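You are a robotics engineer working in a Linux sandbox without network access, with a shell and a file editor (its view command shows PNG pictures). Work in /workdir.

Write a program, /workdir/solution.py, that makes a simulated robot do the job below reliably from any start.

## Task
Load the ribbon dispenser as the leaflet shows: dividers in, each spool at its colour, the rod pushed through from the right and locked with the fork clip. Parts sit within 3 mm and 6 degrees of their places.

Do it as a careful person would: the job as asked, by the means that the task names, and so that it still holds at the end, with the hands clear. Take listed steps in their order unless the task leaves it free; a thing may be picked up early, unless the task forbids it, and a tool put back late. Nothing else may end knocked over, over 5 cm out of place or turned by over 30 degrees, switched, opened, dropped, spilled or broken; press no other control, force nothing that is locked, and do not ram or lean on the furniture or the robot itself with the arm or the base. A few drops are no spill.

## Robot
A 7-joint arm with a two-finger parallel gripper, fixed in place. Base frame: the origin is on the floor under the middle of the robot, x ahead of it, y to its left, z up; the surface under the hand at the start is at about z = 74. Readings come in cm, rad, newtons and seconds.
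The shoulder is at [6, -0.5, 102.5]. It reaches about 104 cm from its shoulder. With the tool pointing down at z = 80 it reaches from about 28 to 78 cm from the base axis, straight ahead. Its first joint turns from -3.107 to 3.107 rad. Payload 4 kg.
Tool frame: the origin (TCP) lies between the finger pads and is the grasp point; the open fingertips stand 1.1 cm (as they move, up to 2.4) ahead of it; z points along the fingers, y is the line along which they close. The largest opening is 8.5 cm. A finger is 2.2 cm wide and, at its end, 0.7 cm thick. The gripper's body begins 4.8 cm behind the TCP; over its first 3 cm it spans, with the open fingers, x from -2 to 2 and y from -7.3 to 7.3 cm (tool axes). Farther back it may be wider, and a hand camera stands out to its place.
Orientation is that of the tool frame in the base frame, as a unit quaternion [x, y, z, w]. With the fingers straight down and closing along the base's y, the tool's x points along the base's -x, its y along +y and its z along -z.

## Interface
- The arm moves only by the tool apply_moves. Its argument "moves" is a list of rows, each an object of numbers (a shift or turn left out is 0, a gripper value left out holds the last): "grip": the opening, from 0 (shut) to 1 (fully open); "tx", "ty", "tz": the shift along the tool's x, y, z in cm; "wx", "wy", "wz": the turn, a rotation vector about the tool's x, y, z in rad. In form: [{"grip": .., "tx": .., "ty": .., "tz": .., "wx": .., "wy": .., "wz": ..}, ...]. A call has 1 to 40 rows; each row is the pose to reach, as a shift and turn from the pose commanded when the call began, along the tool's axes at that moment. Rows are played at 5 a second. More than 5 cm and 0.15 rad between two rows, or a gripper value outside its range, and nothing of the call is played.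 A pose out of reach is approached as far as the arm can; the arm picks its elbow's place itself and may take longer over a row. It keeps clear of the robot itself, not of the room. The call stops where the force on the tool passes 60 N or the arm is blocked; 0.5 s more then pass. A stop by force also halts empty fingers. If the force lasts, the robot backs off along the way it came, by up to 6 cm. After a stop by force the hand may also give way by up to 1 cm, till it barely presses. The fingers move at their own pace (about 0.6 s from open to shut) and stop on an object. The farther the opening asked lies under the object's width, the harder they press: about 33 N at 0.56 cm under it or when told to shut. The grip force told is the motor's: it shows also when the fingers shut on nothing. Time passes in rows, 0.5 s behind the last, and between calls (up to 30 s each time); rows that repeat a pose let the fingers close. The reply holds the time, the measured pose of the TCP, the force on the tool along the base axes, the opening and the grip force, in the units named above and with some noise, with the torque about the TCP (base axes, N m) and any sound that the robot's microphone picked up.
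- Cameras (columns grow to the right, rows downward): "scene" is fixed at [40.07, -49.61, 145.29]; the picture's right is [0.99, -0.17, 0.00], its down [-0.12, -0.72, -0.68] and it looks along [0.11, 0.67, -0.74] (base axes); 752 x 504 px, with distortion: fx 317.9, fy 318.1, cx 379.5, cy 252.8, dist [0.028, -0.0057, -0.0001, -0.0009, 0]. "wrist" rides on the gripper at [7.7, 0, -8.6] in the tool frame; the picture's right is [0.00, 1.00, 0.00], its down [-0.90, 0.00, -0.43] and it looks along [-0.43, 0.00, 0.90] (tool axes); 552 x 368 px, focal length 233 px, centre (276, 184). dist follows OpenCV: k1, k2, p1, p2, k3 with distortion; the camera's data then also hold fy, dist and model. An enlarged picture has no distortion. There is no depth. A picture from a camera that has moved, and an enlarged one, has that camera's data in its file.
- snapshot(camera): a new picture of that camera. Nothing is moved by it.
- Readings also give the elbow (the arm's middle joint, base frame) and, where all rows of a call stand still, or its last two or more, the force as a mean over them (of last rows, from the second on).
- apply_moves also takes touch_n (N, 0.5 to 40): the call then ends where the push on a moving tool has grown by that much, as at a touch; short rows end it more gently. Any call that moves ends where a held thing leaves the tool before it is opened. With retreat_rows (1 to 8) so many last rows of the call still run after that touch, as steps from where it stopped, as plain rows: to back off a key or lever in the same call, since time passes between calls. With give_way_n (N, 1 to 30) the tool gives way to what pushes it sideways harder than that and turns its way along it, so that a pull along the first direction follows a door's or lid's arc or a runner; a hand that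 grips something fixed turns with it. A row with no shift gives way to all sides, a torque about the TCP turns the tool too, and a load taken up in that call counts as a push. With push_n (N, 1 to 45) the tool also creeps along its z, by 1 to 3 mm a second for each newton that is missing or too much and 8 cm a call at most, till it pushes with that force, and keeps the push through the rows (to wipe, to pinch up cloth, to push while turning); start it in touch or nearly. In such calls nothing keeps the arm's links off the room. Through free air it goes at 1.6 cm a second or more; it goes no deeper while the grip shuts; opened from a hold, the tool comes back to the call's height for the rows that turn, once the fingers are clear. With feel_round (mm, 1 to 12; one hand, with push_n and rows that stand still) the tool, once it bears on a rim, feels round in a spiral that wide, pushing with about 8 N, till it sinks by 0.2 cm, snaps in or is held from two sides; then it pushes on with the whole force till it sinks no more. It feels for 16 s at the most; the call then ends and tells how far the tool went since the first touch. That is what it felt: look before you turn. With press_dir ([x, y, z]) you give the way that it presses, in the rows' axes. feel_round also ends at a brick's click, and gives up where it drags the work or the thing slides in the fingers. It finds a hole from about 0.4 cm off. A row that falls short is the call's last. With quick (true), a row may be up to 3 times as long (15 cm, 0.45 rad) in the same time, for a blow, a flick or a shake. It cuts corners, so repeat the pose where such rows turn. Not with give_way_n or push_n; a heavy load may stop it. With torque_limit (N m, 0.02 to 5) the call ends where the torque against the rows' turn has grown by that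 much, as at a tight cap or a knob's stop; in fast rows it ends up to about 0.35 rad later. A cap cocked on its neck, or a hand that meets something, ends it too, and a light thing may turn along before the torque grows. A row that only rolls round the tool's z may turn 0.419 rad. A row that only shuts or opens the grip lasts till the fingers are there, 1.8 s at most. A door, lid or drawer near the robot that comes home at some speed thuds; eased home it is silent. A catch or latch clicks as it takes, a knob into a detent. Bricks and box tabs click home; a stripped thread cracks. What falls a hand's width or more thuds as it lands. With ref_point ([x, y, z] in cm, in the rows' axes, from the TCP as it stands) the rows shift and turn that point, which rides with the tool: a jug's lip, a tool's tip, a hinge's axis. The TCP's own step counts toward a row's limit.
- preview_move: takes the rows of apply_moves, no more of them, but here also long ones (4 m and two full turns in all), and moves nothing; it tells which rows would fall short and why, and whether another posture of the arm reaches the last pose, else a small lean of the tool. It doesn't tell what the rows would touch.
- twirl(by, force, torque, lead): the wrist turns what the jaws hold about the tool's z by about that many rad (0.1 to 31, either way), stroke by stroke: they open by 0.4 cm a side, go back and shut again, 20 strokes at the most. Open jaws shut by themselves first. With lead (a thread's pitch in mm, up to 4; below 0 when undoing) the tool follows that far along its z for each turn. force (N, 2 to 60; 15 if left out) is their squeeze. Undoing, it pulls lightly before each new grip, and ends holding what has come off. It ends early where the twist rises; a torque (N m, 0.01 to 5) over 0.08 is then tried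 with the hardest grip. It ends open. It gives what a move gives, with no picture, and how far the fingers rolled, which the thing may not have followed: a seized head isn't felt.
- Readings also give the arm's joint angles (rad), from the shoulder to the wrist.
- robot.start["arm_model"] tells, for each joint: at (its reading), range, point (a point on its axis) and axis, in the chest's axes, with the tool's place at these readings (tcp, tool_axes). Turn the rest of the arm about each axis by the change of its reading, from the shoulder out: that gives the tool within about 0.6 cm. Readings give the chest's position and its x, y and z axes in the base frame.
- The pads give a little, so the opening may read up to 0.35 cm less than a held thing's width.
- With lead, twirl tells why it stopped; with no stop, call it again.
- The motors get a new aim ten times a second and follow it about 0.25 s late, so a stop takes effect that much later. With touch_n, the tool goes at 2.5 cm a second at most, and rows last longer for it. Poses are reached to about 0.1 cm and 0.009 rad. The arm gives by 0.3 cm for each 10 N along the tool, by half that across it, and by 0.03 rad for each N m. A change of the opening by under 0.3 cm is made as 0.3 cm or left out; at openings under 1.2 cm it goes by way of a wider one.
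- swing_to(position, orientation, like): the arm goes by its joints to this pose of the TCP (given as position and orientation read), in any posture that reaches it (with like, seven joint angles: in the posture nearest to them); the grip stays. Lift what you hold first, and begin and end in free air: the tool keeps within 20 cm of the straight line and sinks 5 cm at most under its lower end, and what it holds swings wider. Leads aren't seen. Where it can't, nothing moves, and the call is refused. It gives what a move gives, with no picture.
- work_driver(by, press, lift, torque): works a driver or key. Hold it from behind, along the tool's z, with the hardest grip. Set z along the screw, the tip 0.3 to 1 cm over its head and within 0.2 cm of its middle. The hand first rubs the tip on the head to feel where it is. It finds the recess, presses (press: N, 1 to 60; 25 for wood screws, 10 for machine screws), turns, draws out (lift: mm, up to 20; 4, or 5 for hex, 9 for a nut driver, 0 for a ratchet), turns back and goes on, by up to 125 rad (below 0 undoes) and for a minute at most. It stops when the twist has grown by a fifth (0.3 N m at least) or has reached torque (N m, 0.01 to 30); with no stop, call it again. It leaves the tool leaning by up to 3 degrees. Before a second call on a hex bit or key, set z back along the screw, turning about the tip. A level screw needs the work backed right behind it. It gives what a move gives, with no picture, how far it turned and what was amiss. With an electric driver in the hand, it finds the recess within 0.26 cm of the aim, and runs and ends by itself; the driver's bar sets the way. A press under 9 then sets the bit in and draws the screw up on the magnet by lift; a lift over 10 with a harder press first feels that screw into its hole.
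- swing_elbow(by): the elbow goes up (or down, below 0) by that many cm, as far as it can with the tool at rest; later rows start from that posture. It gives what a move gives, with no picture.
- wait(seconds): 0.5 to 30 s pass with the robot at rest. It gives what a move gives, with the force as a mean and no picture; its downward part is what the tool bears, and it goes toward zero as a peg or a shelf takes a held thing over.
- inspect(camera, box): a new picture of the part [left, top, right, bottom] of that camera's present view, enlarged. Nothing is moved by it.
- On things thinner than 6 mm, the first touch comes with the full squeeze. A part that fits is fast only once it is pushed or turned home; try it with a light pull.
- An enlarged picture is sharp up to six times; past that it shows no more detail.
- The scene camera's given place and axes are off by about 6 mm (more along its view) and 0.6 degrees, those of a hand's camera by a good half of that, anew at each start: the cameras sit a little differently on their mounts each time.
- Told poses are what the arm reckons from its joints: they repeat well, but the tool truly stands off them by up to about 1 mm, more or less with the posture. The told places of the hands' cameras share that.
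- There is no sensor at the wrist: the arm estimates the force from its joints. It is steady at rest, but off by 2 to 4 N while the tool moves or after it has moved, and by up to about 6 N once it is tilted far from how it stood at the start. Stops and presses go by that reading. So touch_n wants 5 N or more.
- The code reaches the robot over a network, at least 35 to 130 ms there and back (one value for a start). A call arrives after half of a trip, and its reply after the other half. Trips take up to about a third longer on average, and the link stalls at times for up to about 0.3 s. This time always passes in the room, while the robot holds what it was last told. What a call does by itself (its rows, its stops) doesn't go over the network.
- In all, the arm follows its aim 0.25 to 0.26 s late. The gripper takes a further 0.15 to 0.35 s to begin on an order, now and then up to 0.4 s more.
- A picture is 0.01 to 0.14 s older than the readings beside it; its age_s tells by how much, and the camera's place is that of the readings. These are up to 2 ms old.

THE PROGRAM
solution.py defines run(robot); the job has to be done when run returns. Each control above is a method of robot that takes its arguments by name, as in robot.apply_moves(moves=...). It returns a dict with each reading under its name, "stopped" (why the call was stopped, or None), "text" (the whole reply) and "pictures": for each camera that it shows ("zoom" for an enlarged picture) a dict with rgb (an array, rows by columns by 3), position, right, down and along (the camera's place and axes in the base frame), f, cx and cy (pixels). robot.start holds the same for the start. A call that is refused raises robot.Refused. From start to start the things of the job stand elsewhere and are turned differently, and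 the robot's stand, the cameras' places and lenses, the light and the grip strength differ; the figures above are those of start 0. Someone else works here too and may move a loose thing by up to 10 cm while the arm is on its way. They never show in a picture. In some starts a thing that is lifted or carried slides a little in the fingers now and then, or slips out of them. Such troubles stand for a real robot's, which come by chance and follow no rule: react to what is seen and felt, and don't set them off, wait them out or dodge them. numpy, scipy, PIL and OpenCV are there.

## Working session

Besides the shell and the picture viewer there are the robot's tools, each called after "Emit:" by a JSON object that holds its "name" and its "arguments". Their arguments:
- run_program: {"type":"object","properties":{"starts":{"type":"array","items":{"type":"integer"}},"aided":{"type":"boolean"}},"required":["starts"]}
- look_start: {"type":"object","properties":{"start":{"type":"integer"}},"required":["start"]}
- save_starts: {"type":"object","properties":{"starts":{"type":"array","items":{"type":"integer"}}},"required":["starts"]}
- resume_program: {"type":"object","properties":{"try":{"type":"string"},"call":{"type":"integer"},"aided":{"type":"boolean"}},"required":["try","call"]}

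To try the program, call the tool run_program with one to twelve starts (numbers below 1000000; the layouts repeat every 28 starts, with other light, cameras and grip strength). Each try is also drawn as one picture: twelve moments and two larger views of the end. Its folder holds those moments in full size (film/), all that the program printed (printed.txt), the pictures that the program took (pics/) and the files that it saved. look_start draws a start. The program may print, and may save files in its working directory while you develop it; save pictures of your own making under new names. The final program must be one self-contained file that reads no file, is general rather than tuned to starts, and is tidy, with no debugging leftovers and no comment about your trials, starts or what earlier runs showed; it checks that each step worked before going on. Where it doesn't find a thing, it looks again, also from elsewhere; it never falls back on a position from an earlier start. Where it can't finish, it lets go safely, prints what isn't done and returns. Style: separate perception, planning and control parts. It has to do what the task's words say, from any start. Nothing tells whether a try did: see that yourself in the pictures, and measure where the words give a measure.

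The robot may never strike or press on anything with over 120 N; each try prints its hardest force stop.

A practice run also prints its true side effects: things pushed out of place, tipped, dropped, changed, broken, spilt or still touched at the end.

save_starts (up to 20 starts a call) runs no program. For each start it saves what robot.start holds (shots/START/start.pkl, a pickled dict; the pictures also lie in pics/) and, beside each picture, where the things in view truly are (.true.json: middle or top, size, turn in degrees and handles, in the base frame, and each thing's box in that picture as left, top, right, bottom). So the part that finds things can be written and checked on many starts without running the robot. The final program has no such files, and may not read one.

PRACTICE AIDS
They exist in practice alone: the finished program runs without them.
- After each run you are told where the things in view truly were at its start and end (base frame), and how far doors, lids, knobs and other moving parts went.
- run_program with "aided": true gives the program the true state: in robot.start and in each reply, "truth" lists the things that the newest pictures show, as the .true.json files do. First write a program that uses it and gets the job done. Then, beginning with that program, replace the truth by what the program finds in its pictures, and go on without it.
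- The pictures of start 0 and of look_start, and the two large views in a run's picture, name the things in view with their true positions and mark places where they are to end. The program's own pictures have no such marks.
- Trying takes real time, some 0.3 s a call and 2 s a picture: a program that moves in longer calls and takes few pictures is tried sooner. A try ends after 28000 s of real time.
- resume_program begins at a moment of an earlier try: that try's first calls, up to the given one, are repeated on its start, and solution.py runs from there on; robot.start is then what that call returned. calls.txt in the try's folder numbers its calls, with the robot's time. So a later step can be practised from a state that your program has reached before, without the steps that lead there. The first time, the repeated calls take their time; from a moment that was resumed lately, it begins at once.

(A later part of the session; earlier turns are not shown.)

```bash
cd /workdir && sed -n 560,1205p solution.py
```

```text
    def slopes(self, frame):
        """Pixels that each edge moves for a small shift and turn of the shape in this frame."""
        R = self.view.camera[:3, :3]
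        p = (self.points - self.view.eye) @ R
        pull = np.c_[self.normal, -np.sum(self.normal * p[:, :2], 1) / p[:, 2]]
        pull = (pull * self.view.focal / p[:, 2:]) @ R.T @ frame[:3, :3]
        return np.c_[pull, np.cross(place(inv(frame), self.points), pull)]

    def steps(self, reach, count):
        """Offsets and strengths of the clearest steps within reach pixels of each edge."""
        offsets = np.arange(-reach - 3, reach + 4)
        line = self.pixels[:, None] + offsets[:, None] * self.normal[:, None]
        aside = self.normal[:, None, ::-1] * (1, -1)
        shades = sum(self.view.sample(self.view.shades, line + k * aside) for k in (-2, 0, 2)) / 3
        rise = np.linalg.norm(shades[:, 2:] - shades[:, :-2], axis=2)[:, 1:-1]
        before, middle, after = rise[:, :-2], rise[:, 1:-1], rise[:, 2:]
        peak = (middle > before) & (middle >= after) & self.view.shows(line[:, 3:-3], 1)
        where = offsets[3:-3] + (after - before) / np.maximum(4 * middle - 2 * (before + after), 1e-6) * peak
        strength = peak * middle ** 2 / (middle ** 2 + 0.05 ** 2)
        for tone in set(self.tone[self.outline]) - set(VAGUE_TONES):
            rows = self.outline & (self.tone == tone)
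            likeness = self.view.sample(self.view.tone(tone), line[rows])
            strength[rows] *= (0.4 + 0.6 * likeness[:, :-6]) * (1 - 0.25 * likeness[:, 6:])
        best = np.argsort(-strength, axis=1)[:, :count]
        return np.take_along_axis(where, best, 1), np.take_along_axis(strength, best, 1)


def search_steps(slopes, where, strength, reach):
    """The motion, within -1 to 1 on each axis, that lays most edges on steps."""
    rng = np.random.default_rng(0)
    grid, rows = np.arange(-reach, reach + 0.5, 0.5), np.arange(len(slopes))
    size = np.sqrt(np.mean(slopes ** 2, axis=0))
    trials = rng.uniform(-1, 1, (2500, len(size))) * rng.uniform(0.3, 1, (2500, 1)) ** 0.5
    for blur in np.geomspace(max(reach / 8, 1.5), 1.0, 5):
        table = np.max(strength[..., None] * np.exp(-0.5 * ((grid - where[..., None]) / blur) ** 2), axis=1)
        columns = np.clip(np.round((trials @ slopes.T + reach) * 2), 0, len(grid) - 1).astype(int)
        score = table[rows, columns].mean(1) * (1 - 0.04 * np.sum(trials ** 2, 1))
        leaders = trials[np.argsort(-score)[:40]]
        scatter = np.minimum(0.8 * blur / np.maximum(size, 1e-6), 0.25)
        trials = np.clip(np.repeat(leaders, 25, 0) + rng.normal(size=(1000, len(size))) * scatter, -1, 1)
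        trials[::25] = leaders
    return leaders[0] * (size > 0)


def settle_steps(slopes, where, strength, so_far):
    """A robust least squares motion onto the nearest steps, held back by what was known."""
    motion, rows = np.zeros(slopes.shape[1]), np.arange(len(slopes))
    for blur in (2.0, 1.5, 1.2, 1.0, 0.8, 0.8):
        pull = strength * np.exp(-0.5 * ((where - (slopes @ motion)[:, None]) / blur) ** 2)
        best = pull.argmax(1)
        weighted = slopes * pull[rows, best, None] / 4
        motion = np.linalg.solve(weighted.T @ slopes + np.eye(len(motion)),
                                 weighted.T @ where[rows, best] - so_far)
    return motion


def leeway(x, y, z, about_x, about_y, about_z):
    """How far a pose may be off along (cm) and about (degrees) the axes of a frame."""
    return np.r_[x, y, z, np.radians([about_x, about_y, about_z])]


@dataclass
class Fit:
    pose: np.ndarray
    edges: float = 0.0
    tones: float = 0.0
    seen: float = 0.0

    @property
    def quality(self):
        return self.edges * self.tones


def judge(shape, T, views, hiders=()):
    """How well do the outline and the tones of a placed shape agree with the views?"""
    hits, likeness, areas, whole = [], [], [], 1e-6
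    for view in views:
        trace = Trace(view, shape, T, hiders)
        if trace.outline.any():
            where, strength = trace.steps(4, 3)
            blur = max(1.2, 0.04 * view.pixels_per_cm(T[:3, 3]))
            hits += list(np.max(strength * np.exp(-0.5 * (where / blur) ** 2), axis=1)[trace.outline])
        eye = place(inv(T), view.eye)
        area = np.sum(unit(eye - shape.skin) * shape.skin_normal, 1)
        lifted = shape.skin + 0.03 * shape.skin_normal
        front = (area > 0) & ~np.isin(shape.skin_tone, VAGUE_TONES)
        front[front] = ~shape.blocks(lifted[front], eye)
        whole += area[front].sum()
        front[front] = view.unhidden(place(T, lifted[front]), hiders)
        for tone in set(shape.skin_tone[front]):
            rows = front & (shape.skin_tone == tone)
            likeness += list(view.sample(view.tone(tone), view.project(place(T, shape.skin[rows]))[None])[0])
            areas += list(area[rows])
    if len(hits) < 8 or len(areas) < 3:
        return Fit(T)
    return Fit(T, float(np.mean(hits)), float(np.average(likeness, weights=areas)), sum(areas) / whole)


def fit_shape(shape, T, views, slack, hiders=(), frame=None):
    """Move a placed shape onto its edges in the views, within a slack about its middle or a frame."""
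    frame = T @ shift(*shape.middle) if frame is None else frame
    local, so_far = inv(frame) @ T, np.zeros(6)
    for share in (1.0, 0.3, 0, 0):
        traces = [t for t in (Trace(v, shape, frame @ local, hiders, 250 if share else 500)
                              for v in views) if len(t)]
        if sum(map(len, traces)) < 12:
            return Fit(T)
        slopes = np.vstack([t.slopes(frame) for t in traces]) * slack
        reach = int(np.clip(share * np.percentile(np.linalg.norm(slopes, axis=1), 90) + 3, 5, 70))
        where, strength = map(np.vstack, zip(*(t.steps(reach, 7) for t in traces)))
        if share:
            motion = share * search_steps(share * slopes, where, strength, reach)
        else:
            motion = settle_steps(slopes, where, strength, so_far)
        frame, so_far = frame @ nudge(motion * slack), so_far + motion
    return judge(shape, frame @ local, views, hiders)


def calibrate_mount(mount, dispenser, views, hiders):
    """The camera's true place on the hand and the dispenser's pose, from views with the hand turned apart."""
    slack = np.r_[leeway(0.4, 0.4, 0.5, 0.5, 0.5, 0.5), leeway(0.5, 0.5, 0, 0.15, 0.15, 2)]
    so_far, dispenser = np.zeros(12), on_table(dispenser)
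    apparent = [fit_shape(DISPENSER, dispenser, [view], leeway(1.2, 1.2, 1.2, 0.7, 0.7, 2), hiders) for view in views]
    for reach in (None, 8, 5, 5, 5):
        traces = [Trace(view, DISPENSER, dispenser, hiders) for view in views]
        slopes = np.vstack([np.c_[-t.slopes(t.view.camera), t.slopes(dispenser)] for t in traces]) * slack
        if reach is None:
            offsets = [t.slopes(dispenser) @ difference(inv(dispenser) @ fit.pose) for t, fit in zip(traces, apparent)]
            weighted = slopes.T * np.repeat([fit.edges ** 8 for fit in apparent], [len(t) for t in traces])
            motion = np.linalg.solve(weighted @ slopes + np.eye(12), weighted @ np.concatenate(offsets))
        else:
            motion = settle_steps(slopes, *map(np.vstack, zip(*(t.steps(reach, 7) for t in traces))), so_far)
        so_far += motion
        mount, dispenser = mount @ nudge((motion * slack)[:6]), dispenser @ nudge((motion * slack)[6:])
        for view in views:
            view.camera = view.tool @ mount
    return mount, dispenser


# --------------------------------------------------------------------------
# Perception, part 3: finding things
# --------------------------------------------------------------------------

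ON_TABLE = leeway(0.8, 0.8, 0.05, 0, 0, 5)
NEAR_BY = leeway(0.5, 0.5, 0.1, 0, 0, 2)
END_ON = leeway(0.4, 0.1, 0.3, 0, 0, 1.5)  # for the dispenser seen along its length
FREE = leeway(0.7, 0.7, 0.7, 12, 12, 12)
SLACK_IN_HAND = {"divider": leeway(0.6, 0.08, 0.6, 2, 10, 2), "spool": leeway(0.6, 0.08, 0.8, 0, 10, 3),
                 "rod": leeway(0.5, 0.08, 0.6, 0.7, 7, 1.5), "clip": leeway(0.6, 0.08, 0.6, 2, 10, 2)}
ASKEW = leeway(0.4, 0.1, 0.4, 10, 10, 8)
EDGE_ON_WIDTH = 0.7  # an opening under which the camera sees a held part only edge on
EDGE_ON = leeway(0.15, 0.1, 0.15, 0, 1, 0)  # for a divider held by its faces, which shows too little for more
SLACK_IN_SEAT = {"divider": leeway(0.1, 0.15, 0.5, 6, 3, 2), "spool": leeway(0.1, 0.15, 0.5, 5, 0, 3),
                 "rod": leeway(0.04, 0.6, 0.04, 0.2, 0, 0.2), "clip": leeway(0.06, 0.06, 0.8, 1, 1, 1)}
LEAST_EDGES = 0.33  # the share of its outline that a fixture has to show
LEAST_EDGES_AND_TONES = {"divider": (0.35, 0.6), "spool": (0.4, 0.3), "rod": (0.38, 0.6), "clip": (0.38, 0.1)}
FINEST_SCALE = 36  # pixels per cm


def is_convincing(part, fit, strictness=1.0):
    edges, tones = LEAST_EDGES_AND_TONES[part.kind]
    return fit.edges > strictness * edges and fit.tones > tones


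def laid_flat(part, T):
    """The pose in which a flat part lies on the table that is nearest to this one."""
    flat = turn(EZ, heading(T[:3, 2]) + 90) @ LYING[part.kind] @ turn(EZ, 0 if T[2, 1] > 0 else 180)
    x, y, _ = place(T, part.shape.middle) - place(flat, part.shape.middle)
    return shift(x, y, TABLE_Z) @ flat


def grounded(part, T, views, hiders):
    """The pose of a part on the table; its height, and its tilt if it lies free, are surer than the views."""
    flat, height = laid_flat(part, T), place(T, part.shape.corners)[:, 2].min() - TABLE_Z
    lies_free = abs(T[2, 1]) > 0.96 and clearance(part.shape, raised(flat, 0.4), hiders) > 0.35
    if height > (0.8 if lies_free else 0.25):
        return T
    T = flat if lies_free else raised(T, -height)
    level_frame = shift(*place(T, part.shape.middle))
    return fit_shape(part.shape, T, views, leeway(0.3, 0.3, 0, 0, 0, 2), hiders, level_frame).pose


def slack_of(part, along, degrees):
    """The leeway of a part, which has none about the axis of a round one."""
    swing = degrees * min(4 / part.shape.radius, 1)
    return leeway(along, along, along, swing, 0 if part.kind in ("spool", "rod") else degrees, swing)


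def surround(thing, margin):
    """The corners of a box round a thing."""
    return place(thing.pose, list(product(*zip(thing.shape.low - margin, thing.shape.high + margin))))


def facing_like(T, earlier):
    """A pose or its half turn, whichever lies nearer to an earlier one."""
    return T if earlier is None or T[:3, 0] @ earlier[:3, 0] > 0 else T @ turn(EZ, 180)


def cover(view, placed, margin=0.0, tone=None):
    """The pixels of the hand and of the placed shapes, or of what in them may pass for a tone."""
    def may_pass(solid):
        return int(tone is None or solid.tone in (tone, "print") or (solid.tone, tone) == ("dark", "black"))

    canvas = view.paint(*view.hand)
    canvas = cv2.dilate(canvas, np.ones((3, 3), np.uint8), iterations=int(view.focal / 80))
    things = np.zeros_like(canvas)
    for shape, T in placed:
        things |= view.paint(shape, T, value=may_pass)
    grow = int(margin * view.focal / max(view.eye[2] - TABLE_Z, 5))
    return (canvas | cv2.dilate(things, np.ones((2 * grow + 1, 2 * grow + 1), np.uint8))) > 0


def blobs(view, tone, explained, least_width):
    """Middles and areas (cm2 at table height) of the unexplained patches of a tone."""
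    scale = view.focal / max(view.eye[2] - TABLE_Z, 5)
    mask = ((view.tone(tone) > 0.5) & ~explained).astype(np.uint8)
    disc = cv2.getStructuringElement(cv2.MORPH_ELLIPSE, (max(int(least_width * scale), 2),) * 2)
    mask = cv2.morphologyEx(mask, cv2.MORPH_OPEN, disc)
    _, labels = cv2.connectedComponents(cv2.dilate(mask, np.ones((int(scale) | 1,) * 2, np.uint8)))
    found = []
    for label in range(1, labels.max() + 1):
        rows, columns = np.nonzero((labels == label) & (mask > 0))
        found.append((np.array([columns.mean(), rows.mean()]), len(rows) / scale ** 2))
    return found


def explained(view, placed, tone):
    """The pixels in which a tone is no news: on things that have it, or where a grey thing is merely dim."""
    known = cover(view, placed, 0.2, tone)
    return known | (cover(view, placed, 0.2, "grey") & (view.hsv[2] > 0.24)) if tone == "black" else known


def sightings(views, tone, placed):
    """Points in the room, with areas, where the views show patches of a tone that nothing placed explains."""
    found, known = [], [explained(view, placed, tone) for view in views]
    layers = [cv2.blur(view.tone(tone) * ~hidden, (5, 5)) for view, hidden in zip(views, known)]
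    for view, hidden in zip(views, known):
        for pixel, area in blobs(view, tone, hidden, 0.5):
            points = np.array([view.at_height(pixel, TABLE_Z + h) for h in np.arange(0.3, 9, 0.3)])
            votes = 0.3 * np.exp(-(points[:, 2] - TABLE_Z) / 4)
            for other, layer in zip(views, layers):
                if other is not view:
                    votes += other.sample(layer, other.project(points)[None])[0]
            found.append((np.average(points, axis=0, weights=np.maximum(votes - 0.8 * votes.max(), 0)), area))
    return found


class Matcher:
    """Slides a shape over one view, near a point. Nothing counts where hidden, and no tone where known."""

    def __init__(self, view, tone, near, around, pixels_per_cm, hidden, known):
        self.view = view = view.reduced(pixels_per_cm / view.pixels_per_cm(near))
        self.scale = view.pixels_per_cm(near)
        self.around = int(around * self.scale)
        hidden, known = (cv2.resize(mask.astype(np.uint8), tuple(view.size), interpolation=cv2.INTER_NEAREST) > 0
                         for mask in (hidden, known))
        layers = np.dstack([np.minimum(view.tone(tone) - 0.4, ~known), view.grain])
        layers[hidden] = 0
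        self.border = self.around + int(25 * self.scale)
        self.layers = np.pad(layers, [(self.border,) * 2] * 2 + [(0, 0)])

    def best(self, shape, T):
        """The score of the best slide, and the pixel where it puts the shape's middle."""
        ring = max(int(0.7 * self.scale), 2)
        pixels = self.view.project(place(T, shape.corners))
        first, last = np.floor(pixels.min(0)).astype(int) - ring - 1, np.ceil(pixels.max(0)).astype(int) + ring + 2
        (left, top), (right, bottom) = first + self.border - self.around, last + self.border + self.around
        if min(left, top) < 0 or right > self.layers.shape[1] or bottom > self.layers.shape[0]:
            return -1.0, pixels.mean(0)
        canvas = self.view.paint(shape, T, np.zeros((last - first)[::-1], np.uint8), first,
                                 lambda solid: {"metal": 1, "mixed": 2}.get(solid.tone, 4))
        inside = np.maximum(canvas, 1) - 1
        outside = (cv2.dilate(inside, np.ones((2 * ring + 1,) * 2, np.uint8)) > 0) & (canvas == 0)
        outline = edge_directions(cv2.GaussianBlur((canvas > 0).astype(np.float32), (0, 0), 0.7), 0.2)
        pattern = np.dstack([inside / max(inside.sum(), 1) - 0.7 * outside / max(outside.sum(), 1),
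< truncated lines 276-334 >
...ne that belongs to none of the others."""
    shown = [view.tone(tone) * view.paint(shape, T) for view in views]
    new = [layer * ~cover(view, placed, 0.1, tone) for view, layer in zip(views, shown)]
    return np.sum(new) / (np.sum(shown) + 1)


def find_loose(shape, tone, attitudes, views, near, placed):
    """The pose of a part that lies in any of the attitudes with its patch of tone near a point."""
    twins = [(other, U) for other, U in placed if other is shape]
    matchers = [Matcher(view, tone, near, 2.5, 5.0, cover(view, twins), explained(view, placed, tone))
                for view in views]
    patch = np.mean([solid.middle for solid in shape.solids if solid.tone != "metal"], axis=0)
    guesses = []
    for R in attitudes:
        T = moved(R, near - place(R, patch))
        scores, pixels = zip(*(matcher.best(shape, T) for matcher in matchers))
        middle = place(T, shape.middle)
        middle_seen = crossing([matcher.view for matcher in matchers], pixels, middle)
        miss = max(np.linalg.norm(m.view.project(middle_seen) - p) / m.scale for m, p in zip(matchers, pixels))
        T = moved(T, middle_seen - middle)
        sunk = max(TABLE_Z - 0.5 - place(T, shape.corners)[:, 2].min(), 0)
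        guesses.append((np.mean(scores) - 0.3 * miss - 0.1 * sunk, T))
    guesses = [T for _, T in sorted(guesses, key=lambda guess: -guess[0])]
    slack = FREE * np.r_[1, 1, 1, [min(4 / shape.radius, 1)] * 3]
    fits = [fit_shape(shape, T, views, slack, placed) for T in distinct(shape, guesses, 6, 0.9)]
    best = max(fits, key=lambda fit: fit.quality * min(fit.seen, 0.6) + min(clearance(shape, fit.pose, placed) + 0.3, 0)
               + min(novelty(shape, fit.pose, tone, views, placed) - 0.5, 0))
    best = best_free(shape, [best, fit_shape(shape, best.pose, views, slack, placed)], placed)
    return best if best.edges and novelty(shape, best.pose, tone, views, placed) > 0.3 else Fit(None)


def best_free(shape, fits, placed):
    """The best of the fits that are not a second sight of something known."""
    return max((fit for fit in fits if not overlaps(shape, fit.pose, placed)),
               key=lambda fit: fit.quality, default=Fit(None))


def find_seated(part, seats, views, placed):
    """The pose of a part that sits in one of the seats."""
    def likeness(T):
        points = place(T, part.shape.skin[part.shape.skin_tone == part.tone])
        return np.prod([view.sample(view.tone(part.tone), view.project(points)[None]).mean() for view in views])

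    likely = [T for T in sorted(seats, key=likeness, reverse=True)[:4] if likeness(T) > 0.05]
    fits = [fit_shape(part.shape, T, views, slack_of(part, 0.6, 6), placed) for T in likely]
    return best_free(part.shape, fits, placed)


def tip_shown(view, T):
    """How well a view shows the groove near the rod's tip, and the sides that lead up to it."""
    trace = Trace(view, ROD, T, (), 2000)
    along, crosswise = place(inv(T), trace.points)[:, 1], np.abs(trace.normal[:, 1]) > 0.4
    groove, sides = crosswise & (along > ROD_LENGTH - 2.7), ~crosswise & (along > ROD_LENGTH - 6.5)
    if groove.sum() < 5 or not sides.any():
        return 0.0
    where, strength = trace.steps(4, 3)
    hits = np.max(strength * np.exp(-0.5 * (where / 1.3) ** 2), axis=1)
    return hits[groove].mean() * np.sqrt(hits[sides].mean() + 0.1)


def fit_held_rod(T, views, pivot):
    """The rod's even sides do not tell how it has swung between the pads, so its tip is sought."""
    for swings in (np.arange(-12, 12, 0.25), np.arange(-2, 2, 0.125)):
        poses = [pivot @ turn(EY, swing) @ turn(EZ, aside) @ inv(pivot) @ T
                 for swing in swings for aside in (-0.3, 0, 0.3)]
        T = max(poses, key=lambda U: sum(tip_shown(view, U) for view in views))
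        fit = fit_shape(ROD, T, views, leeway(0.2, 0.05, 0.2, 0.4, 0.6, 0.6), frame=pivot)
        T = fit.pose
    return fit if max(tip_shown(view, T) for view in views) > 0.2 else Fit(T)


def dot_votes(views, dispenser, rows):
    """For each bay and colour, how well the bay's dots in these rows show that colour."""
    votes = np.zeros((len(BAY_Y), len(COLOURS)))
    for view, (x, z) in product(views, rows):
        points = place(dispenser, [(x, y, z) for y in BAY_Y])
        seen = view.unhidden(points, [(DISPENSER, dispenser)])
        for k, colour in enumerate(COLOURS):
            votes[:, k] += seen * view.sample(view.tone(colour), view.project(points)[None])[0]
    return votes


def dots_shown(views, dispenser):
    """How well the views show dots on what this pose makes the dispenser's front."""
    return dot_votes(views, dispenser, FRONT_DOTS).sum()


def bay_colours(views, dispenser):
    """The colour of each bay, or None if its dots do not tell."""
    votes = dot_votes(views, dispenser, FRONT_DOTS + FLOOR_DOTS)
    bays, colours = linear_sum_assignment(-votes)
    return [COLOURS[k] for k in colours] if np.sum(votes[bays, colours] > 1) >= len(bays) - 1 else None


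def find_backdrop(view):
    """The leaflet at the back, as a slab that leans away from the long line where the table's wood ends."""
    _, labels = cv2.connectedComponents((view.tone("wood") > 0.5).astype(np.uint8))
    table = labels == 1 + np.bincount(labels.ravel(), minlength=2)[1:].argmax()
    feet = np.array([view.at_height(np.array([column, row]), TABLE_Z)
                     for column, row in enumerate(table.argmax(0)) if row > 0]).reshape(-1, 3)
    for x in np.arange(60, 95, 0.5):
        line = feet[np.abs(feet[:, 0] - x) < 1]
        if len(set(np.round(line[:, 1]))) > 30:
            foot = np.median(line[:, 0])
            ends = feet[np.abs(feet[:, 0] - foot) < 1.5, 1]
            side = np.array([(-0.5, 0), (20, 0), (20, 32), (15, 32)]) + (foot, TABLE_Z)
            return Shape([prism(side, 1, ends.min() - 1, ends.max() + 1, "print")], step=2.0)
    return None


def bare_table(views, on_bench):
    """The points of the table, a cm apart, that one of the views shows as plain wood."""
    points = np.array([p for p in product(range(25, 90), range(-60, 61), [TABLE_Z]) if on_bench(p)])
    return points[np.any([view.unhidden(points, [])
                          & (view.sample(view.tone("wood"), view.project(points)[None])[0] > 0.5)
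                          for view in views], axis=0)]


def facing(normal, spin):
    """A pose whose y is the normal, spun about it."""
    y = unit(normal)
    x = unit(np.cross(y, EZ)) if abs(y[2]) < 0.999 else EX
    return pose(np.c_[x, y, np.cross(x, y)]) @ turn(EY, spin)


def directions(elevation, count, sweep=360):
    e, a = np.radians(elevation), np.radians(np.arange(count) * sweep / count)
    return list(np.c_[np.cos(e) * np.cos(a), np.cos(e) * np.sin(a), np.full(count, np.sin(e))])


def attitudes(kind):
    """The ways a part may lie: first those on a level top, then those leaning on something."""
    if kind == "rod":
        return [[facing(d, 0) for e in slopes for d in directions(e, 90)]
                for slopes in ((-3,), (-26, -18, -10, -3, 5, 13, 21, 29))]
    edgeways = directions(0, 12, 180)
    leaning = directions(70, 8) + directions(50, 12) + directions(25, 14)
    if kind == "spool":
        return [[facing(d, 0) for d in [EZ] + edgeways + leaning]]
    return [[facing(EZ, spin) for spin in range(0, 360, 10)],
            [facing(d, spin) for d in [EZ] + edgeways + leaning for spin in range(0, 360, 20)]]


# --------------------------------------------------------------------------
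# What is known of the bench
# --------------------------------------------------------------------------

HOME_WITHIN = {"divider": 0.45, "spool": 0.45, "rod": 0.25, "clip": 0.3}


class Setback(Exception):
    """A step did not go as planned; the bench has to be looked over again."""


@dataclass(eq=False)
class Thing:
    name: str
    kind: str
    shape: Shape
    tone: str = "mixed"
    pose: np.ndarray = None

    @property
    def middle(self):
        return place(self.pose, self.shape.middle)


class Scene:
    def __init__(self):
        self.dispenser = Thing("dispenser", "fixture", DISPENSER)
        self.rack = Thing("divider rest", "fixture", RACK)
        self.spool_rest = Thing("spool rest", "fixture", SPOOL_REST)
        self.rod_rest = Thing("rod rest", "fixture", ROD_REST)
        self.leaflet = Thing("leaflet", "fixture", None)
        self.dividers = [Thing("divider", "divider", DIVIDER, "black") for _ in SLOT_Y]
        self.spools = {c: Thing(c + " spool", "spool", SPOOLS[c], c) for c in COLOURS}
        self.rod = Thing("rod", "rod", ROD, "black")
        self.clip = Thing("clip", "clip", CLIP, "orange")
        self.fixtures = [self.dispenser, self.rack, self.spool_rest, self.rod_rest]
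        self.parts = [*self.dividers, *self.spools.values(), self.rod, self.clip]
        self.bay_colours = None
        self.in_hand = None
        self.bare_spots = np.zeros((0, 3))
        self.last_seen = {}  # by a part's name, where such a part was lost or found loose

    def placed(self, *but):
        return [(thing.shape, thing.pose) for thing in [*self.fixtures, self.leaflet, *self.parts]
                if thing.pose is not None and thing not in but]

    def missing(self):
        return [part for part in self.parts if part.pose is None and part is not self.in_hand]

    def lose(self, part, near):
        part.pose, self.last_seen[part.name] = None, near

    @property
    def floor(self):
        """The height above which the hand and its load are clear of everything on the bench."""
        return 1.5 + max([place(T, shape.corners)[:, 2].max() for shape, T in self.placed(self.leaflet)]
                         + [TABLE_Z + WALL_TOP])

    def on_bench(self, point):
        """Does a point lie ahead of the robot, within its reach and in front of the leaflet?"""
        back = np.inf if self.leaflet.pose is None else self.leaflet.shape.low[0]
        return 25 < point[0] < back and np.hypot(*point[:2]) < 88

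    def by_dispenser(self, point):
        """Does a point lie in this job's part of the bench, rather than in another's?"""
        return self.on_bench(point) and np.linalg.norm(point - self.dispenser.middle) < 50

    def rod_seat(self, back=0.0):
        return self.dispenser.pose @ shift(0, -WALL_OUT - back, HOLE_Z)

    def clip_seat(self, above=0.0):
        return self.dispenser.pose @ shift(0, CLIP_Y, FLOOR_Z + CLIP_BLADE + above)

    def homes(self, part):
        """The seats in the dispenser in which a part may end."""
        if self.dispenser.pose is None or self.bay_colours is None:
            return []
        if part.kind == "divider":
            return [self.dispenser.pose @ shift(0, y, FLOOR_Z) for y in SLOT_Y]
        if part.kind == "spool":
            return [self.dispenser.pose @ shift(0, BAY_Y[self.bay_colours.index(part.tone)], SPOOL_SEAT_Z)]
        return [self.rod_seat() if part is self.rod else self.clip_seat()]

    def is_home(self, part):
        return any(sits_in(part, seat, HOME_WITHIN[part.kind], 7) for seat in self.homes(part))

    def all_of(self, kind):
        return [part for part in self.parts if part.kind == kind]

    def are_home(self, parts):
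        return all(self.is_home(part) for part in parts)

    def vacant(self, seats, part):
        """Those of the seats that no other part of this kind sits in."""
        return [seat for seat in seats
                if not any(sits_in(other, seat, 1.3, 30) for other in self.all_of(part.kind) if other is not part)]

    def seats(self, fixture, part):
        """The vacant poses in which a part may be found in a fixture."""
        local = []
        if fixture is self.dispenser:
            local = {"divider": [shift(0, y, FLOOR_Z) for y in SLOT_Y],
                     "spool": [shift(0, y, SPOOL_SEAT_Z) for y in BAY_Y],
                     "rod": [shift(0, -WALL_OUT - back, HOLE_Z) for back in np.arange(0, 13, 0.8)],
                     "clip": [shift(0, CLIP_Y, FLOOR_Z + CLIP_BLADE + above) for above in (0, 1, 2)]}[part.kind]
        elif (fixture, part.kind) == (self.rack, "divider"):
            local = [shift(x, y, REST_FLOOR) for y in RACK_Y for x in (0, -1, 1)]
        elif (fixture, part.kind) == (self.spool_rest, "spool"):
            local = [shift(0, y, SPOOL_REST_Z) for y in np.arange(-12.8, 13, 0.8)]
        elif (fixture, part.kind) == (self.rod_rest, "rod"):
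            local = [turn(EZ, a) @ shift(0, y, ROD_REST_Z) for a in (0, 180) for y in (-7.2, -8, -8.7, -9.5)]
        return self.vacant([fixture.pose @ T for T in local], part)

    def move(self, fixture, T):
        """Take a new pose for a fixture, and with it for the parts at home in it. Returns the change."""
        change = np.eye(4) if fixture.pose is None else T @ inv(fixture.pose)
        for part in self.parts:
            if fixture is self.dispenser and self.is_home(part):
                part.pose = change @ part.pose
        fixture.pose = T
        return change

    def in_dispenser(self, part):
        x, y, _ = place(inv(self.dispenser.pose), part.middle)
        return abs(x) < 3.5 and abs(y) < 9


def sits_in(part, seat, within, degrees):
    """Does a part lie in this seat, whichever way round it may do so?"""
    if part.pose is None:
        return False
    T = inv(seat) @ part.pose
    axes = [1] if part.kind in ("spool", "rod") else [1, 2]
    return (np.linalg.norm(place(T, part.shape.middle) - part.shape.middle) < within
            and all(abs(T[k, k]) > np.cos(np.radians(degrees)) for k in axes)
            and {"spool": 1, "rod": T[1, 1]}.get(part.kind, T[2, 2]) > 0)


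def rod_entered(scene):
    """Does the rod reach into the dispenser's first wall? It may hang there by its tip, at a slope."""
    T = inv(scene.dispenser.pose) @ scene.rod.pose
    if T[1, 1] < 0.9:
        return False
    outside = (-WALL_OUT - T[1, 3]) / T[1, 1]
    x, _, z = place(T, (0, outside, 0))
    return abs(x) < 1.2 and z < WALL_TOP and -1 < outside < ROD_LENGTH - 0.3


def threaded_pose(scene):
    """The pose of a rod that has entered: while it stands far out, the hole tells its slope better than pictures."""
    T = scene.rod.pose
    knob = place(T, (0, -KNOB_LENGTH / 2, 0))
    along, to_hole = T[:3, 1], scene.rod_seat()[:3, 3] - knob
    if np.linalg.norm(to_hole) < 8:
        return T
    return shift(*knob) @ turn(np.cross(along, to_hole), angle_between(along, to_hole)) @ shift(*-knob) @ T


def clip_entered(scene):
    """How far the clip stands above its seat with its prongs in the guide, or None."""
    if scene.clip.pose is not None:
        T = inv(scene.clip_seat()) @ scene.clip.pose
        x, y, z = place(T, (0, 0, -CLIP_BLADE))
        if T[2, 2] > 0.96 and abs(x) < 0.4 and abs(y) < 0.3 and z + CLIP_BLADE < GUIDE_TOP - FLOOR_Z - 0.15:
            return z + CLIP_BLADE
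    return None


# --------------------------------------------------------------------------
# Planning: reach, routes, grasps and places to put things
```

```bash
cd /workdir && cat src/g_plan.py
```

```text
# --------------------------------------------------------------------------
# Planning: reach, routes, grasps and places to put things
# --------------------------------------------------------------------------

SHOULDER = np.array([6.0, -0.5, 102.5])
UPPER_ARM, FOREARM, HAND_LENGTH = 42.1, 31.45, 30.95
HAND_DOWN = turn(EX, 180)  # fingers down, camera on the side of +x
OPEN = 8.5
SEAT_TRIES = 3  # with one grasp
GRAZE, BRUSH = -0.08, -0.45  # the least room for the hand in a plan, and with a part that it already holds


def posture(T):
    """The easiest joint angles with the elbow upright for a tool pose, and their strain.

    The strain is 0 at ease, and infinite out of reach or beyond the end of a joint.
    """
    wrist = place(T, (0, 0, -HAND_LENGTH)) - SHOULDER
    span = np.linalg.norm(wrist)
    if not 28 < span < 72.3:
        return None, np.inf
    swing = np.arctan2(wrist[1], wrist[0])
    lean = np.arccos(wrist[2] / span) - np.arccos((UPPER_ARM ** 2 + span ** 2 - FOREARM ** 2) / (2 * UPPER_ARM * span))
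    bend = np.arccos((span ** 2 - UPPER_ARM ** 2 - FOREARM ** 2) / (2 * UPPER_ARM * FOREARM))
    R = (Rotation.from_euler("ZY", [swing, lean + bend]).as_matrix().T @ T[:3, :3]) * (-1, -1, 1)
    options = []
    for side in (1, -1):
        roll, twist = -np.arctan2(side * R[1, 2], side * R[0, 2]), -np.arctan2(side * R[2, 1], -side * R[2, 0])
        flex = side * np.arccos(np.clip(R[2, 2], -1, 1))
        shares = [(1.0 - bend) / 0.7, (abs(roll) - 1.1) / 1.0, min(0.5 - flex, 0.4) / 0.5,
                  (abs(flex) - 1.6) / 0.35, (abs(twist) - 1.9) / 0.95]
        options.append((np.array([swing, lean, 0, bend, roll, flex, twist]),
                        np.inf if max(shares) > 1 else float(np.sum(np.maximum(shares, 0) ** 2))))
    return min(options, key=lambda option: option[1])


def strain(T):
    return posture(T)[1]


def lean_and_twist(T):
    """A tool's lean from the vertical as a rotation vector, and its twist about the vertical."""
    axis = np.cross(-EZ, T[:3, 2])
    lean = unit(axis) * np.radians(angle_between(-EZ, T[:3, 2]))
    twist = heading(Rotation.from_rotvec(-lean).apply(T[:3, 0]))
    outward = heading(place(T, (0, 0, -HAND_LENGTH)) - SHOULDER)
    return lean, outward + (twist - outward + 180) % 360 - 180


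def between(start, goal):
    """Tool poses from one to the other that never twist the wrist across the end of its range."""
    (lean_a, twist_a), (lean_b, twist_b) = lean_and_twist(start), lean_and_twist(goal)
    count = 1 + int(max(np.linalg.norm(goal[:3, 3] - start[:3, 3]) / 4.2,
                        (np.radians(abs(twist_b - twist_a)) + np.linalg.norm(lean_b - lean_a)) / 0.14))
    return [nudge(np.r_[start[:3, 3] + s * (goal - start)[:3, 3], lean_a + s * (lean_b - lean_a)])
            @ turn(EZ, twist_a + s * (twist_b - twist_a)) @ HAND_DOWN for s in np.linspace(0, 1, count + 1)]


def lowest(T, load=None):
    """The height of the lowest point of the hand and of what it holds."""
    points = [fingers_shape(0).corners, fingers_shape(OPEN).corners, hand_body_shape().corners]
    if load is not None:
        points.append(load)
    return place(T, np.vstack(points))[:, 2].min()


def route(start, goal, floor, load=None):
    """Poses that lead up, across with everything above the floor, and down to the goal."""
    start, end = (raised(T, max(floor - lowest(T, load), 0)) for T in (start, goal))
    return [raised(T, max(floor - lowest(T, load), 0)) for T in between(start, end)] + [goal]


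def overlooks():
    """Tool poses, in pairs, from which the camera sees the back and the front of the bench."""
    places = ((60, -10), (50, 14), (62, 18), (50, -18), (60, 2), (46, 28))
    tilts = cycle([turn(EY, -23) @ HAND_DOWN, turn(EY, -15) @ HAND_DOWN])
    return [moved(R, (x, y, TABLE_Z + 46) - place(R, CAMERA_MOUNT[:3, 3])) for (x, y), R in zip(places, tilts)]


def ring_of_vantages(point, floor):
    """Tool poses from which the camera sees a point from three sides."""
    outward = turn(EZ, heading(point - SHOULDER))
    return [vantage(point, 21, floor, like=outward @ turn(EY, -tilt) @ turn(EZ, twist) @ HAND_DOWN)
            for tilt, twist in ((8, 85), (25, 0), (8, -85))]


def vantage(point, distance, floor, load=None, like=None, aside=0.0):
    """A tool pose from which the camera sees a point just above the fingertips."""
    sight = CAMERA_MOUNT @ turn(EX, 7) @ shift(aside, 0, distance)
    outward = turn(EZ, heading(point - SHOULDER))
    options = [(0.0, like)] if like is not None else []
    options += [(0.5 + abs(tilt - 18) / 40, outward @ turn(EY, -tilt) @ HAND_DOWN) for tilt in range(-12, 43, 6)]
    poses = []
    for cost, R in options:
        T = pose(R[:3, :3], point - R[:3, :3] @ sight[:3, 3])
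        T = raised(T, max(floor - lowest(T, load), 0))
        poses.append((cost + 0.6 * strain(T), T))
    cost, T = min(poses, key=lambda option: option[0])
    if cost == np.inf:
        raise Setback("no place to look from")
    return T


def likeliest(patches, last_seen, searched):
    """Where to look among (place, area) patches: at one of a part's size, near by and not yet searched."""
    def doubt(patch):
        near, area = patch
        return (abs(np.log(area / 8)) + np.linalg.norm((near - last_seen)[:2]) / 10
                + 1.5 * sum(np.linalg.norm((near - spot)[:2]) < 2.5 for spot in searched))

    return min(patches, key=doubt)[0]


@dataclass(eq=False)
class Grasp:
    tool: np.ndarray  # in the part's frame
    width: float
    opening: float
    cost: float
    to_seat: bool = True


def pinch(point, approach, closing, width, depth):
    """The tool pose that has a point on the pads' middle line, so far behind the fingertips."""
    R = np.c_[np.cross(closing, approach), closing, approach]
    return pose(R, point - R[:, 2] * (finger_reach(width) - depth))


def slanted_pinch(z, far_face, slant, width):
    """Pads on the sides of a flat part, slanted out of its plane, down to its far face."""
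    T = pinch(np.array([0, 0, z]), turn(EX, slant)[:3, :3] @ -EZ, EX, width, 0)
    into, tip = np.sign(slant) * EY, finger_reach(width)
    low_side = np.sign(T[:3, 0] @ into) * min((90 - abs(slant)) / 35, 1)
    T = T @ shift(-0.95 * low_side, 0, 0.15)
    corners = place(T, [(-1.09, 0, tip), (1.09, 0, tip)])
    return moved(T, into * (far_face - (corners @ into).max()))


@lru_cache(maxsize=None)
def grasps_of(kind):
    """The ways to hold a part, apart from those that its symmetries give."""
    def about(axis, degrees):
        return turn(axis, degrees)[:3, :3] @ -EZ

    def both(angles):
        return sorted({s * a for a in angles for s in (-1, 1)})

    if kind == "divider":
        return ([Grasp(pinch(np.array([0, 0, z]), about(EY, a), EY, 0.37, depth), 0.37, opening,
                       abs(a) / 40 + cost, abs(a) < 50)
                 for a in both((0, 8, 14, 20, 28, 40, 60, 85))
                 for z, depth, opening, cost in ((4.1, 1.1, 1.7, 0), (4.6, 0.7, 1.5, 0.7), (4.6, 0.2, 1.3, 1.5))]
                + [Grasp(slanted_pinch(4.35, 0.14, a, 2.36), 2.36, 3.5, 1.5 + abs(abs(a) - 45) / 30, abs(a) < 60)
                   for a in both((35, 45, 55, 70, 90))]
                + [Grasp(slanted_pinch(0.85, 0.14, a, 5.8), 5.8, 7.0, 4, False) for a in both((70, 90))]
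                + [Grasp(pinch(np.array([x, 0, z]), about(EY, a), EY, 0.37, 0.3), 0.37, 1.4, 4, False)
                   for x, z, angles in ((2.2, 1, (60, 90, 135, 180)), (-2.2, 1, (-60, -90, -135, 180)),
                                        (0, 0.7, (150, 180, -150))) for a in angles])
    if kind == "spool":
        return ([Grasp(pinch(np.zeros(3), about(EX, a), EX, 4.9, 0.5 + abs(a) / 50), 4.9, opening,
                       abs(a) / 15 + cost, a == 0)
                 for a in both((0, 15, 30)) for opening, cost in ((6.8, 0), (5.7, 0.5))]
                + [Grasp(slanted_pinch(0, 0.9, a, 4.9), 4.9, opening, 2 + abs(abs(a) - 45) / 30 + cost, False)
                   for a in both((35, 45, 55, 70, 90)) for opening, cost in ((6.8, 0), (5.7, 0.5))])
    if kind == "rod":
        return ([Grasp(pinch(np.array([0, -1.6, 0]), about(EX, a), -EX, 2.36, 0.45), 2.36, 4.0, cost)
                 for a, cost in ((21, 0), (18, 0.4))]
                + [Grasp(pinch(np.array([0, y, 0]), about(EX, a), s * EX, width, 0.4), width, width + 1.3,
                         2 + abs(a) / 20 + y / 10, False)
                   for y, width in ((-1.25, 2.36), (2.5, 1.0), (6, 1.0), (9, 1.0))
                   for a in both((0, 20)) for s in (-1, 1)])
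    return ([Grasp(slanted_pinch(z, 0.5, a, 2.94), 2.94, opening, abs(abs(a) - 45) / 20 + cost + z - 0.8, abs(a) < 62)
             for a in both((35, 40, 45, 52, 60, 75, 90)) for z in (0.8, 1.3)
             for opening, cost in ((4.4, 0), (3.6, 0.6))]
            + [Grasp(slanted_pinch(z, far_face, a, 2.94), 2.94, 4.0, cost, False)
               for z in (-1, -2.5, -3.7) for a in both((70, 90)) for far_face, cost in ((0.8, 3), (0.15, 4))]
            + [Grasp(pinch(np.array([0, 0, 0.9]), about(EY, a), EY, 1.16, 0.4), 1.16, 2.4,
                     2.5 + abs(a) / 40, abs(a) < 50) for a in both((0, 20, 45, 70, 90))])


def symmetries(kind):
    """The turns that leave a part looking the same."""
    flips = [np.eye(4)] if kind == "rod" else [np.eye(4), turn(EZ, 180)]
    rolls = range(0, 360, 10) if kind in ("rod", "spool") else [0]
    return [turn(EY, roll) @ flip for roll in rolls for flip in flips]


@dataclass(eq=False)
class Target:
    """A place for a part, which it enters from so far off along a way."""
    pose: np.ndarray
    way: np.ndarray
    standoff: float
    fixture: Thing = None
    is_final: bool = False
    cost: float = 0.0


@dataclass
class Plan:
    pick: np.ndarray
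    grasp: Grasp
    cost: float


def pose_cost(T):
    lean = angle_between(T[:3, 2], -EZ)
    return np.inf if lean > 65 else strain(T) + (lean / 40) ** 2


def hand_room(T, width, placed):
    """The least gap that the fingers, at this opening, and the hand's body keep."""
    return min(clearance(fingers_shape(width), T, placed, 0.6), clearance(hand_body_shape(), T, placed, 1.3) - 0.7)


def pick_cost(scene, part, T, grasp):
    """What it costs to come down on a part at this tool pose; infinite if the hand has no room."""
    others = scene.placed(part)
    lifted = [(part.shape, raised(part.pose, 0.1))]
    if strain(raised(T, 9)) == np.inf or hand_room(T, grasp.width, others) < GRAZE:
        return np.inf
    room = min(hand_room(raised(T, h), grasp.opening, others + lifted) for h in (0.15, 1.2, 3, 6))
    return np.inf if room < 0.08 else 2 * (0.6 - room)


def place_cost(scene, part, T, grasp, target, least_room):
    """What it costs to bring the hand to this tool pose along the target's way, and off it."""
    others, hover = scene.placed(part), 0.0  # how far over the table the part hangs when the fingers touch it
    if target.fixture is None:
        hover = max(-hand_room(T, grasp.width, []), -hand_room(T, release_opening(grasp), []), 0)
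    T = raised(T, hover)
    far = moved(T, target.way * target.standoff)
    if max(strain(raised(far, 6)), strain(raised(T, 6))) == np.inf:
        return np.inf
    way_in = [moved(T, target.way * back) for back in np.arange(0, target.standoff, 1.2)] + [far, raised(far, 4)]
    way_out = [raised(T, height) for height in (0, 1.5, 3, 5)]
    room = np.inf
    for U, width in chain(product(way_out, [release_opening(grasp)]), product(way_in, [grasp.width])):
        room = min(room, hand_room(U, width, others))
        if room < least_room:
            return np.inf
    dragging = max(0.35 - room, 0) if target.way[2] < 0.5 else 0  # on a level way a graze takes the thing along
    return strain(far) + 2 * (0.6 - room) + 8 * (hover + dragging)


def release_opening(grasp):
    return min(grasp.opening, grasp.width + 1.1)


def cheapest(options, true_cost, patience=60):
    """Of (rough cost, option) pairs, the option that costs least once the rest of its cost is added."""
    best, choice = np.inf, None
    for k, (cost, option) in enumerate(sorted((o for o in options if o[0] < np.inf), key=lambda o: o[0])):
        if cost >= best or (choice is not None and k > patience):
            break
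        cost += true_cost(option)
        if cost < best:
            best, choice = cost, option
    return best, choice


def plan_place(scene, part, grasp, targets, least_room=GRAZE):
    """The best target for a part in this grasp: (cost, (target, turn of the part in it))."""
    options = [(target.cost + pose_cost(target.pose @ turned @ grasp.tool), (target, turned))
               for target in targets if grasp.to_seat or not target.is_final
               for turned in symmetries(part.kind)
               if (target.pose @ turned @ grasp.tool)[2, 2] < -0.4]

    def rest_of_cost(option):
        target, turned = option
        return place_cost(scene, part, target.pose @ turned @ grasp.tool, grasp, target, least_room)

    return cheapest(options, rest_of_cost, 6)


def levelled(part):
    """The pose of a flat part that leans sideways, as if its raised side lay as low as the other."""
    x, _, z = part.pose[:3, :3].T
    level = unit(np.cross(EZ, z))
    level *= np.sign(level @ x)
    return raised(pose(np.c_[level, np.cross(z, level), z], part.pose[:3, 3]), -abs(x[2]) * part.shape.high[0])


def pick_frames(part):
    """The frames in which to lay out a part's grasps, with their costs; level pads miss no thin edge."""
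    if part.kind in ("rod", "spool"):
        return [(pose(facing(part.pose[:3, 1], 0)[:3, :3], part.pose[:3, 3]), 0)]
    if abs(part.pose[2, 1]) > 0.9 and abs(part.pose[2, 0]) > 0.06:
        return [(levelled(part), 0), (part.pose, 1.5)]
    return [(part.pose, 0)]


def plan_transfer(scene, part, targets):
    """The best way to take a part so that it can be put at one of the targets, or None."""
    tools = [(P @ turned @ grasp.tool, grasp, cost) for P, cost in pick_frames(part)
             for grasp in grasps_of(part.kind) for turned in symmetries(part.kind)]
    options = [(cost + grasp.cost + pose_cost(T), (T, grasp)) for T, grasp, cost in tools if T[2, 2] < -0.4]

    @lru_cache(maxsize=None)
    def onward_cost(grasp):
        return plan_place(scene, part, grasp, targets)[0]

    def rest_of_cost(option):
        onward = onward_cost(option[1])
        return onward + pick_cost(scene, part, *option) if onward < np.inf else np.inf

    cost, pick = cheapest(options, rest_of_cost, 25)
    return pick and Plan(*pick, cost)


def free_spot(scene, part, offsets):
    """A point of the table, near the middle of the bench, with room at these offsets from it."""
    spots = scene.bare_spots
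    for shape, T in scene.placed(part):
        spots = spots[shape.depth(place(inv(T), spots + EZ * 0.5)) > 1]
    if not len(spots):
        return None
    grid = np.round(spots[:, :2] - spots[:, :2].min(0)).astype(int) + 1
    bare = np.zeros(grid.max(0) + 2, bool)
    bare[tuple(grid.T)] = True
    room = ndimage.distance_transform_edt(bare)
    least = np.min([ndimage.map_coordinates(room, (grid + offset[:2]).T, order=0) for offset in offsets], axis=0)
    score = np.minimum(least, 8) - 0.12 * np.abs(np.hypot(*spots[:, :2].T) - 57)
    score -= 0.04 * np.linalg.norm(spots - scene.dispenser.pose[:3, 3], axis=1)
    return spots[score.argmax()] if least[score.argmax()] > 3 else None


def table_targets(scene, part, upright=False):
    """Places on the bare table from which a part is easy to take in the grasp that seats it."""
    resting = shift(z=-part.shape.low[2]) if upright else LYING[part.kind]
    targets = []
    for degrees in (0, 25, -25, 50, -50, 90, -90):
        if part is scene.rod:
            R = turn(EZ, heading(scene.dispenser.pose[:3, 0]) + degrees)
            spot = free_spot(scene, part, [R[:3, 1] * y for y in (-9, -4, 0, 5, 10)])
        else:
            spot = free_spot(scene, part, [np.zeros(3)])
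            R = None if spot is None else turn(EZ, heading(spot - SHOULDER) + degrees - 90)
        if spot is not None:
            targets.append(Target(shift(*spot) @ R @ resting, EZ, 2.0, cost=abs(degrees) / 50))
    return targets


def rest_targets(scene, part):
    """The free places for a part in the rest that it came from."""
    rest = {"divider": scene.rack, "spool": scene.spool_rest}.get(part.kind)
    if rest is None or rest.pose is None:
        return []
    others = scene.placed(part, rest, scene.leaflet)
    return [Target(T, EZ, 3.5, rest) for T in scene.seats(rest, part)[::3]
            if clearance(part.shape, raised(T, 1.5), others, 1.8) > 1.5]


def leading_on(scene, part, targets):
    """Those of the targets from which a part could be taken on to its seat, with the cost of that added."""
    before, found = part.pose, []
    for target in targets:
        part.pose = target.pose
        plan = plan_transfer(scene, part, final_targets(scene, part))
        if plan:
            found.append(replace(target, cost=target.cost + plan.cost))
    part.pose = before
    return found


def stopovers(scene, part, use_rest=True):
    """Lists of places, best first, where a part can be set down to be taken in a better grasp."""
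    if use_rest:
        yield leading_on(scene, part, rest_targets(scene, part))
    for upright in (True, False) if part.kind == "spool" else (False,):
        yield leading_on(scene, part, table_targets(scene, part, upright))


def rod_target(scene):
    """The rod's seat; over a rest that stands under its way it comes in a little downhill, so that the knob clears."""
    rests = scene.placed(scene.dispenser, *scene.parts)
    room = min(clearance(ROD, scene.rod_seat(back), rests) for back in range(20))
    T = scene.rod_seat() @ turn(EX, -1 if room < 0.2 else 0)
    return Target(T, -T[:3, 1], ROD_LENGTH + 1.5, scene.dispenser, True)


def final_targets(scene, part):
    """The seat in the dispenser that a part goes to next."""
    if part is scene.rod:
        return [rod_target(scene)]
    if part is scene.clip:
        prongs_first = shift(z=CLIP_HEAD / 2) @ turn(EX, -9) @ shift(z=-CLIP_HEAD / 2)
        return [Target(scene.clip_seat() @ prongs_first, EZ, 5.8, scene.dispenser, True)]
    return [Target(T, EZ, 3.5 if part.kind == "divider" else 6.5, scene.dispenser, True)
            for T in scene.vacant(scene.homes(part), part)[:1]]


def rod_target_like(scene, T):
    """The rod's target, rolled as a rod in this pose is."""
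    target = rod_target(scene)
    return replace(target, pose=min((target.pose @ turned for turned in symmetries("rod")),
                                    key=lambda U: angle_between(U[:3, 2], T[:3, 2])))


def due_parts(scene):
    """The parts that may go in next, in the leaflet's order; one that lies in the way comes first."""
    waiting = [part for part in scene.parts if not scene.is_home(part)]
    return sorted((part for part in waiting if part.kind == waiting[0].kind),
                  key=lambda part: part.pose is None or not scene.in_dispenser(part))


def plan_part(scene, part):
    """How to take a part to its seat, or else to a stopover."""
    for targets in chain([final_targets(scene, part)], stopovers(scene, part)):
        plan = plan_transfer(scene, part, targets)
        if plan:
            return plan
    return None


def next_part(scene):
    """The part to take next: one that can be reached, if there is such."""
    due = due_parts(scene)
    found = [part for part in due if part.pose is not None]
    if not found:
        raise Setback(f"the {due[0].name} was not found")
    return next((part for part in found[:-1] if plan_part(scene, part)), found[-1])


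def plan_put(scene, part, grasp, misses):
    """Where the held part goes: its seat, after some misses a stopover, at last any bare spot."""
    first = [final_targets(scene, part)] if misses < SEAT_TRIES and part in due_parts(scene) else []
    last = (table_targets(scene, part, upright) for upright in (False, True))
    for targets in chain(first, stopovers(scene, part, misses < SEAT_TRIES + 2), last):
        _, choice = plan_place(scene, part, grasp, targets, BRUSH)
        if choice:
            target, turned = choice
            return replace(target, pose=target.pose @ turned)
    raise Setback(f"there is no room for the {part.name}")


def plan_push(scene, grasp, target):
    """The rod's target with the roll that suits the rest of its way, where the arm is less stretched."""
    target = replace(target, standoff=12.5)
    _, choice = plan_place(scene, scene.rod, grasp, [target], BRUSH)
    return replace(target, pose=target.pose @ choice[1]) if choice else target


def plan_press(scene):
    """The tool pose that has the shut fingertips on the clip's head."""
    head = place(scene.clip.pose, (0, 0, CLIP_HEAD))
    tools = [pinch(head, -EZ, side * scene.dispenser.pose[:3, k], 0, 0) for k in (0, 1) for side in (-1, 1)]
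    return min(tools, key=lambda T: strain(T) + strain(raised(T, 6)))
```

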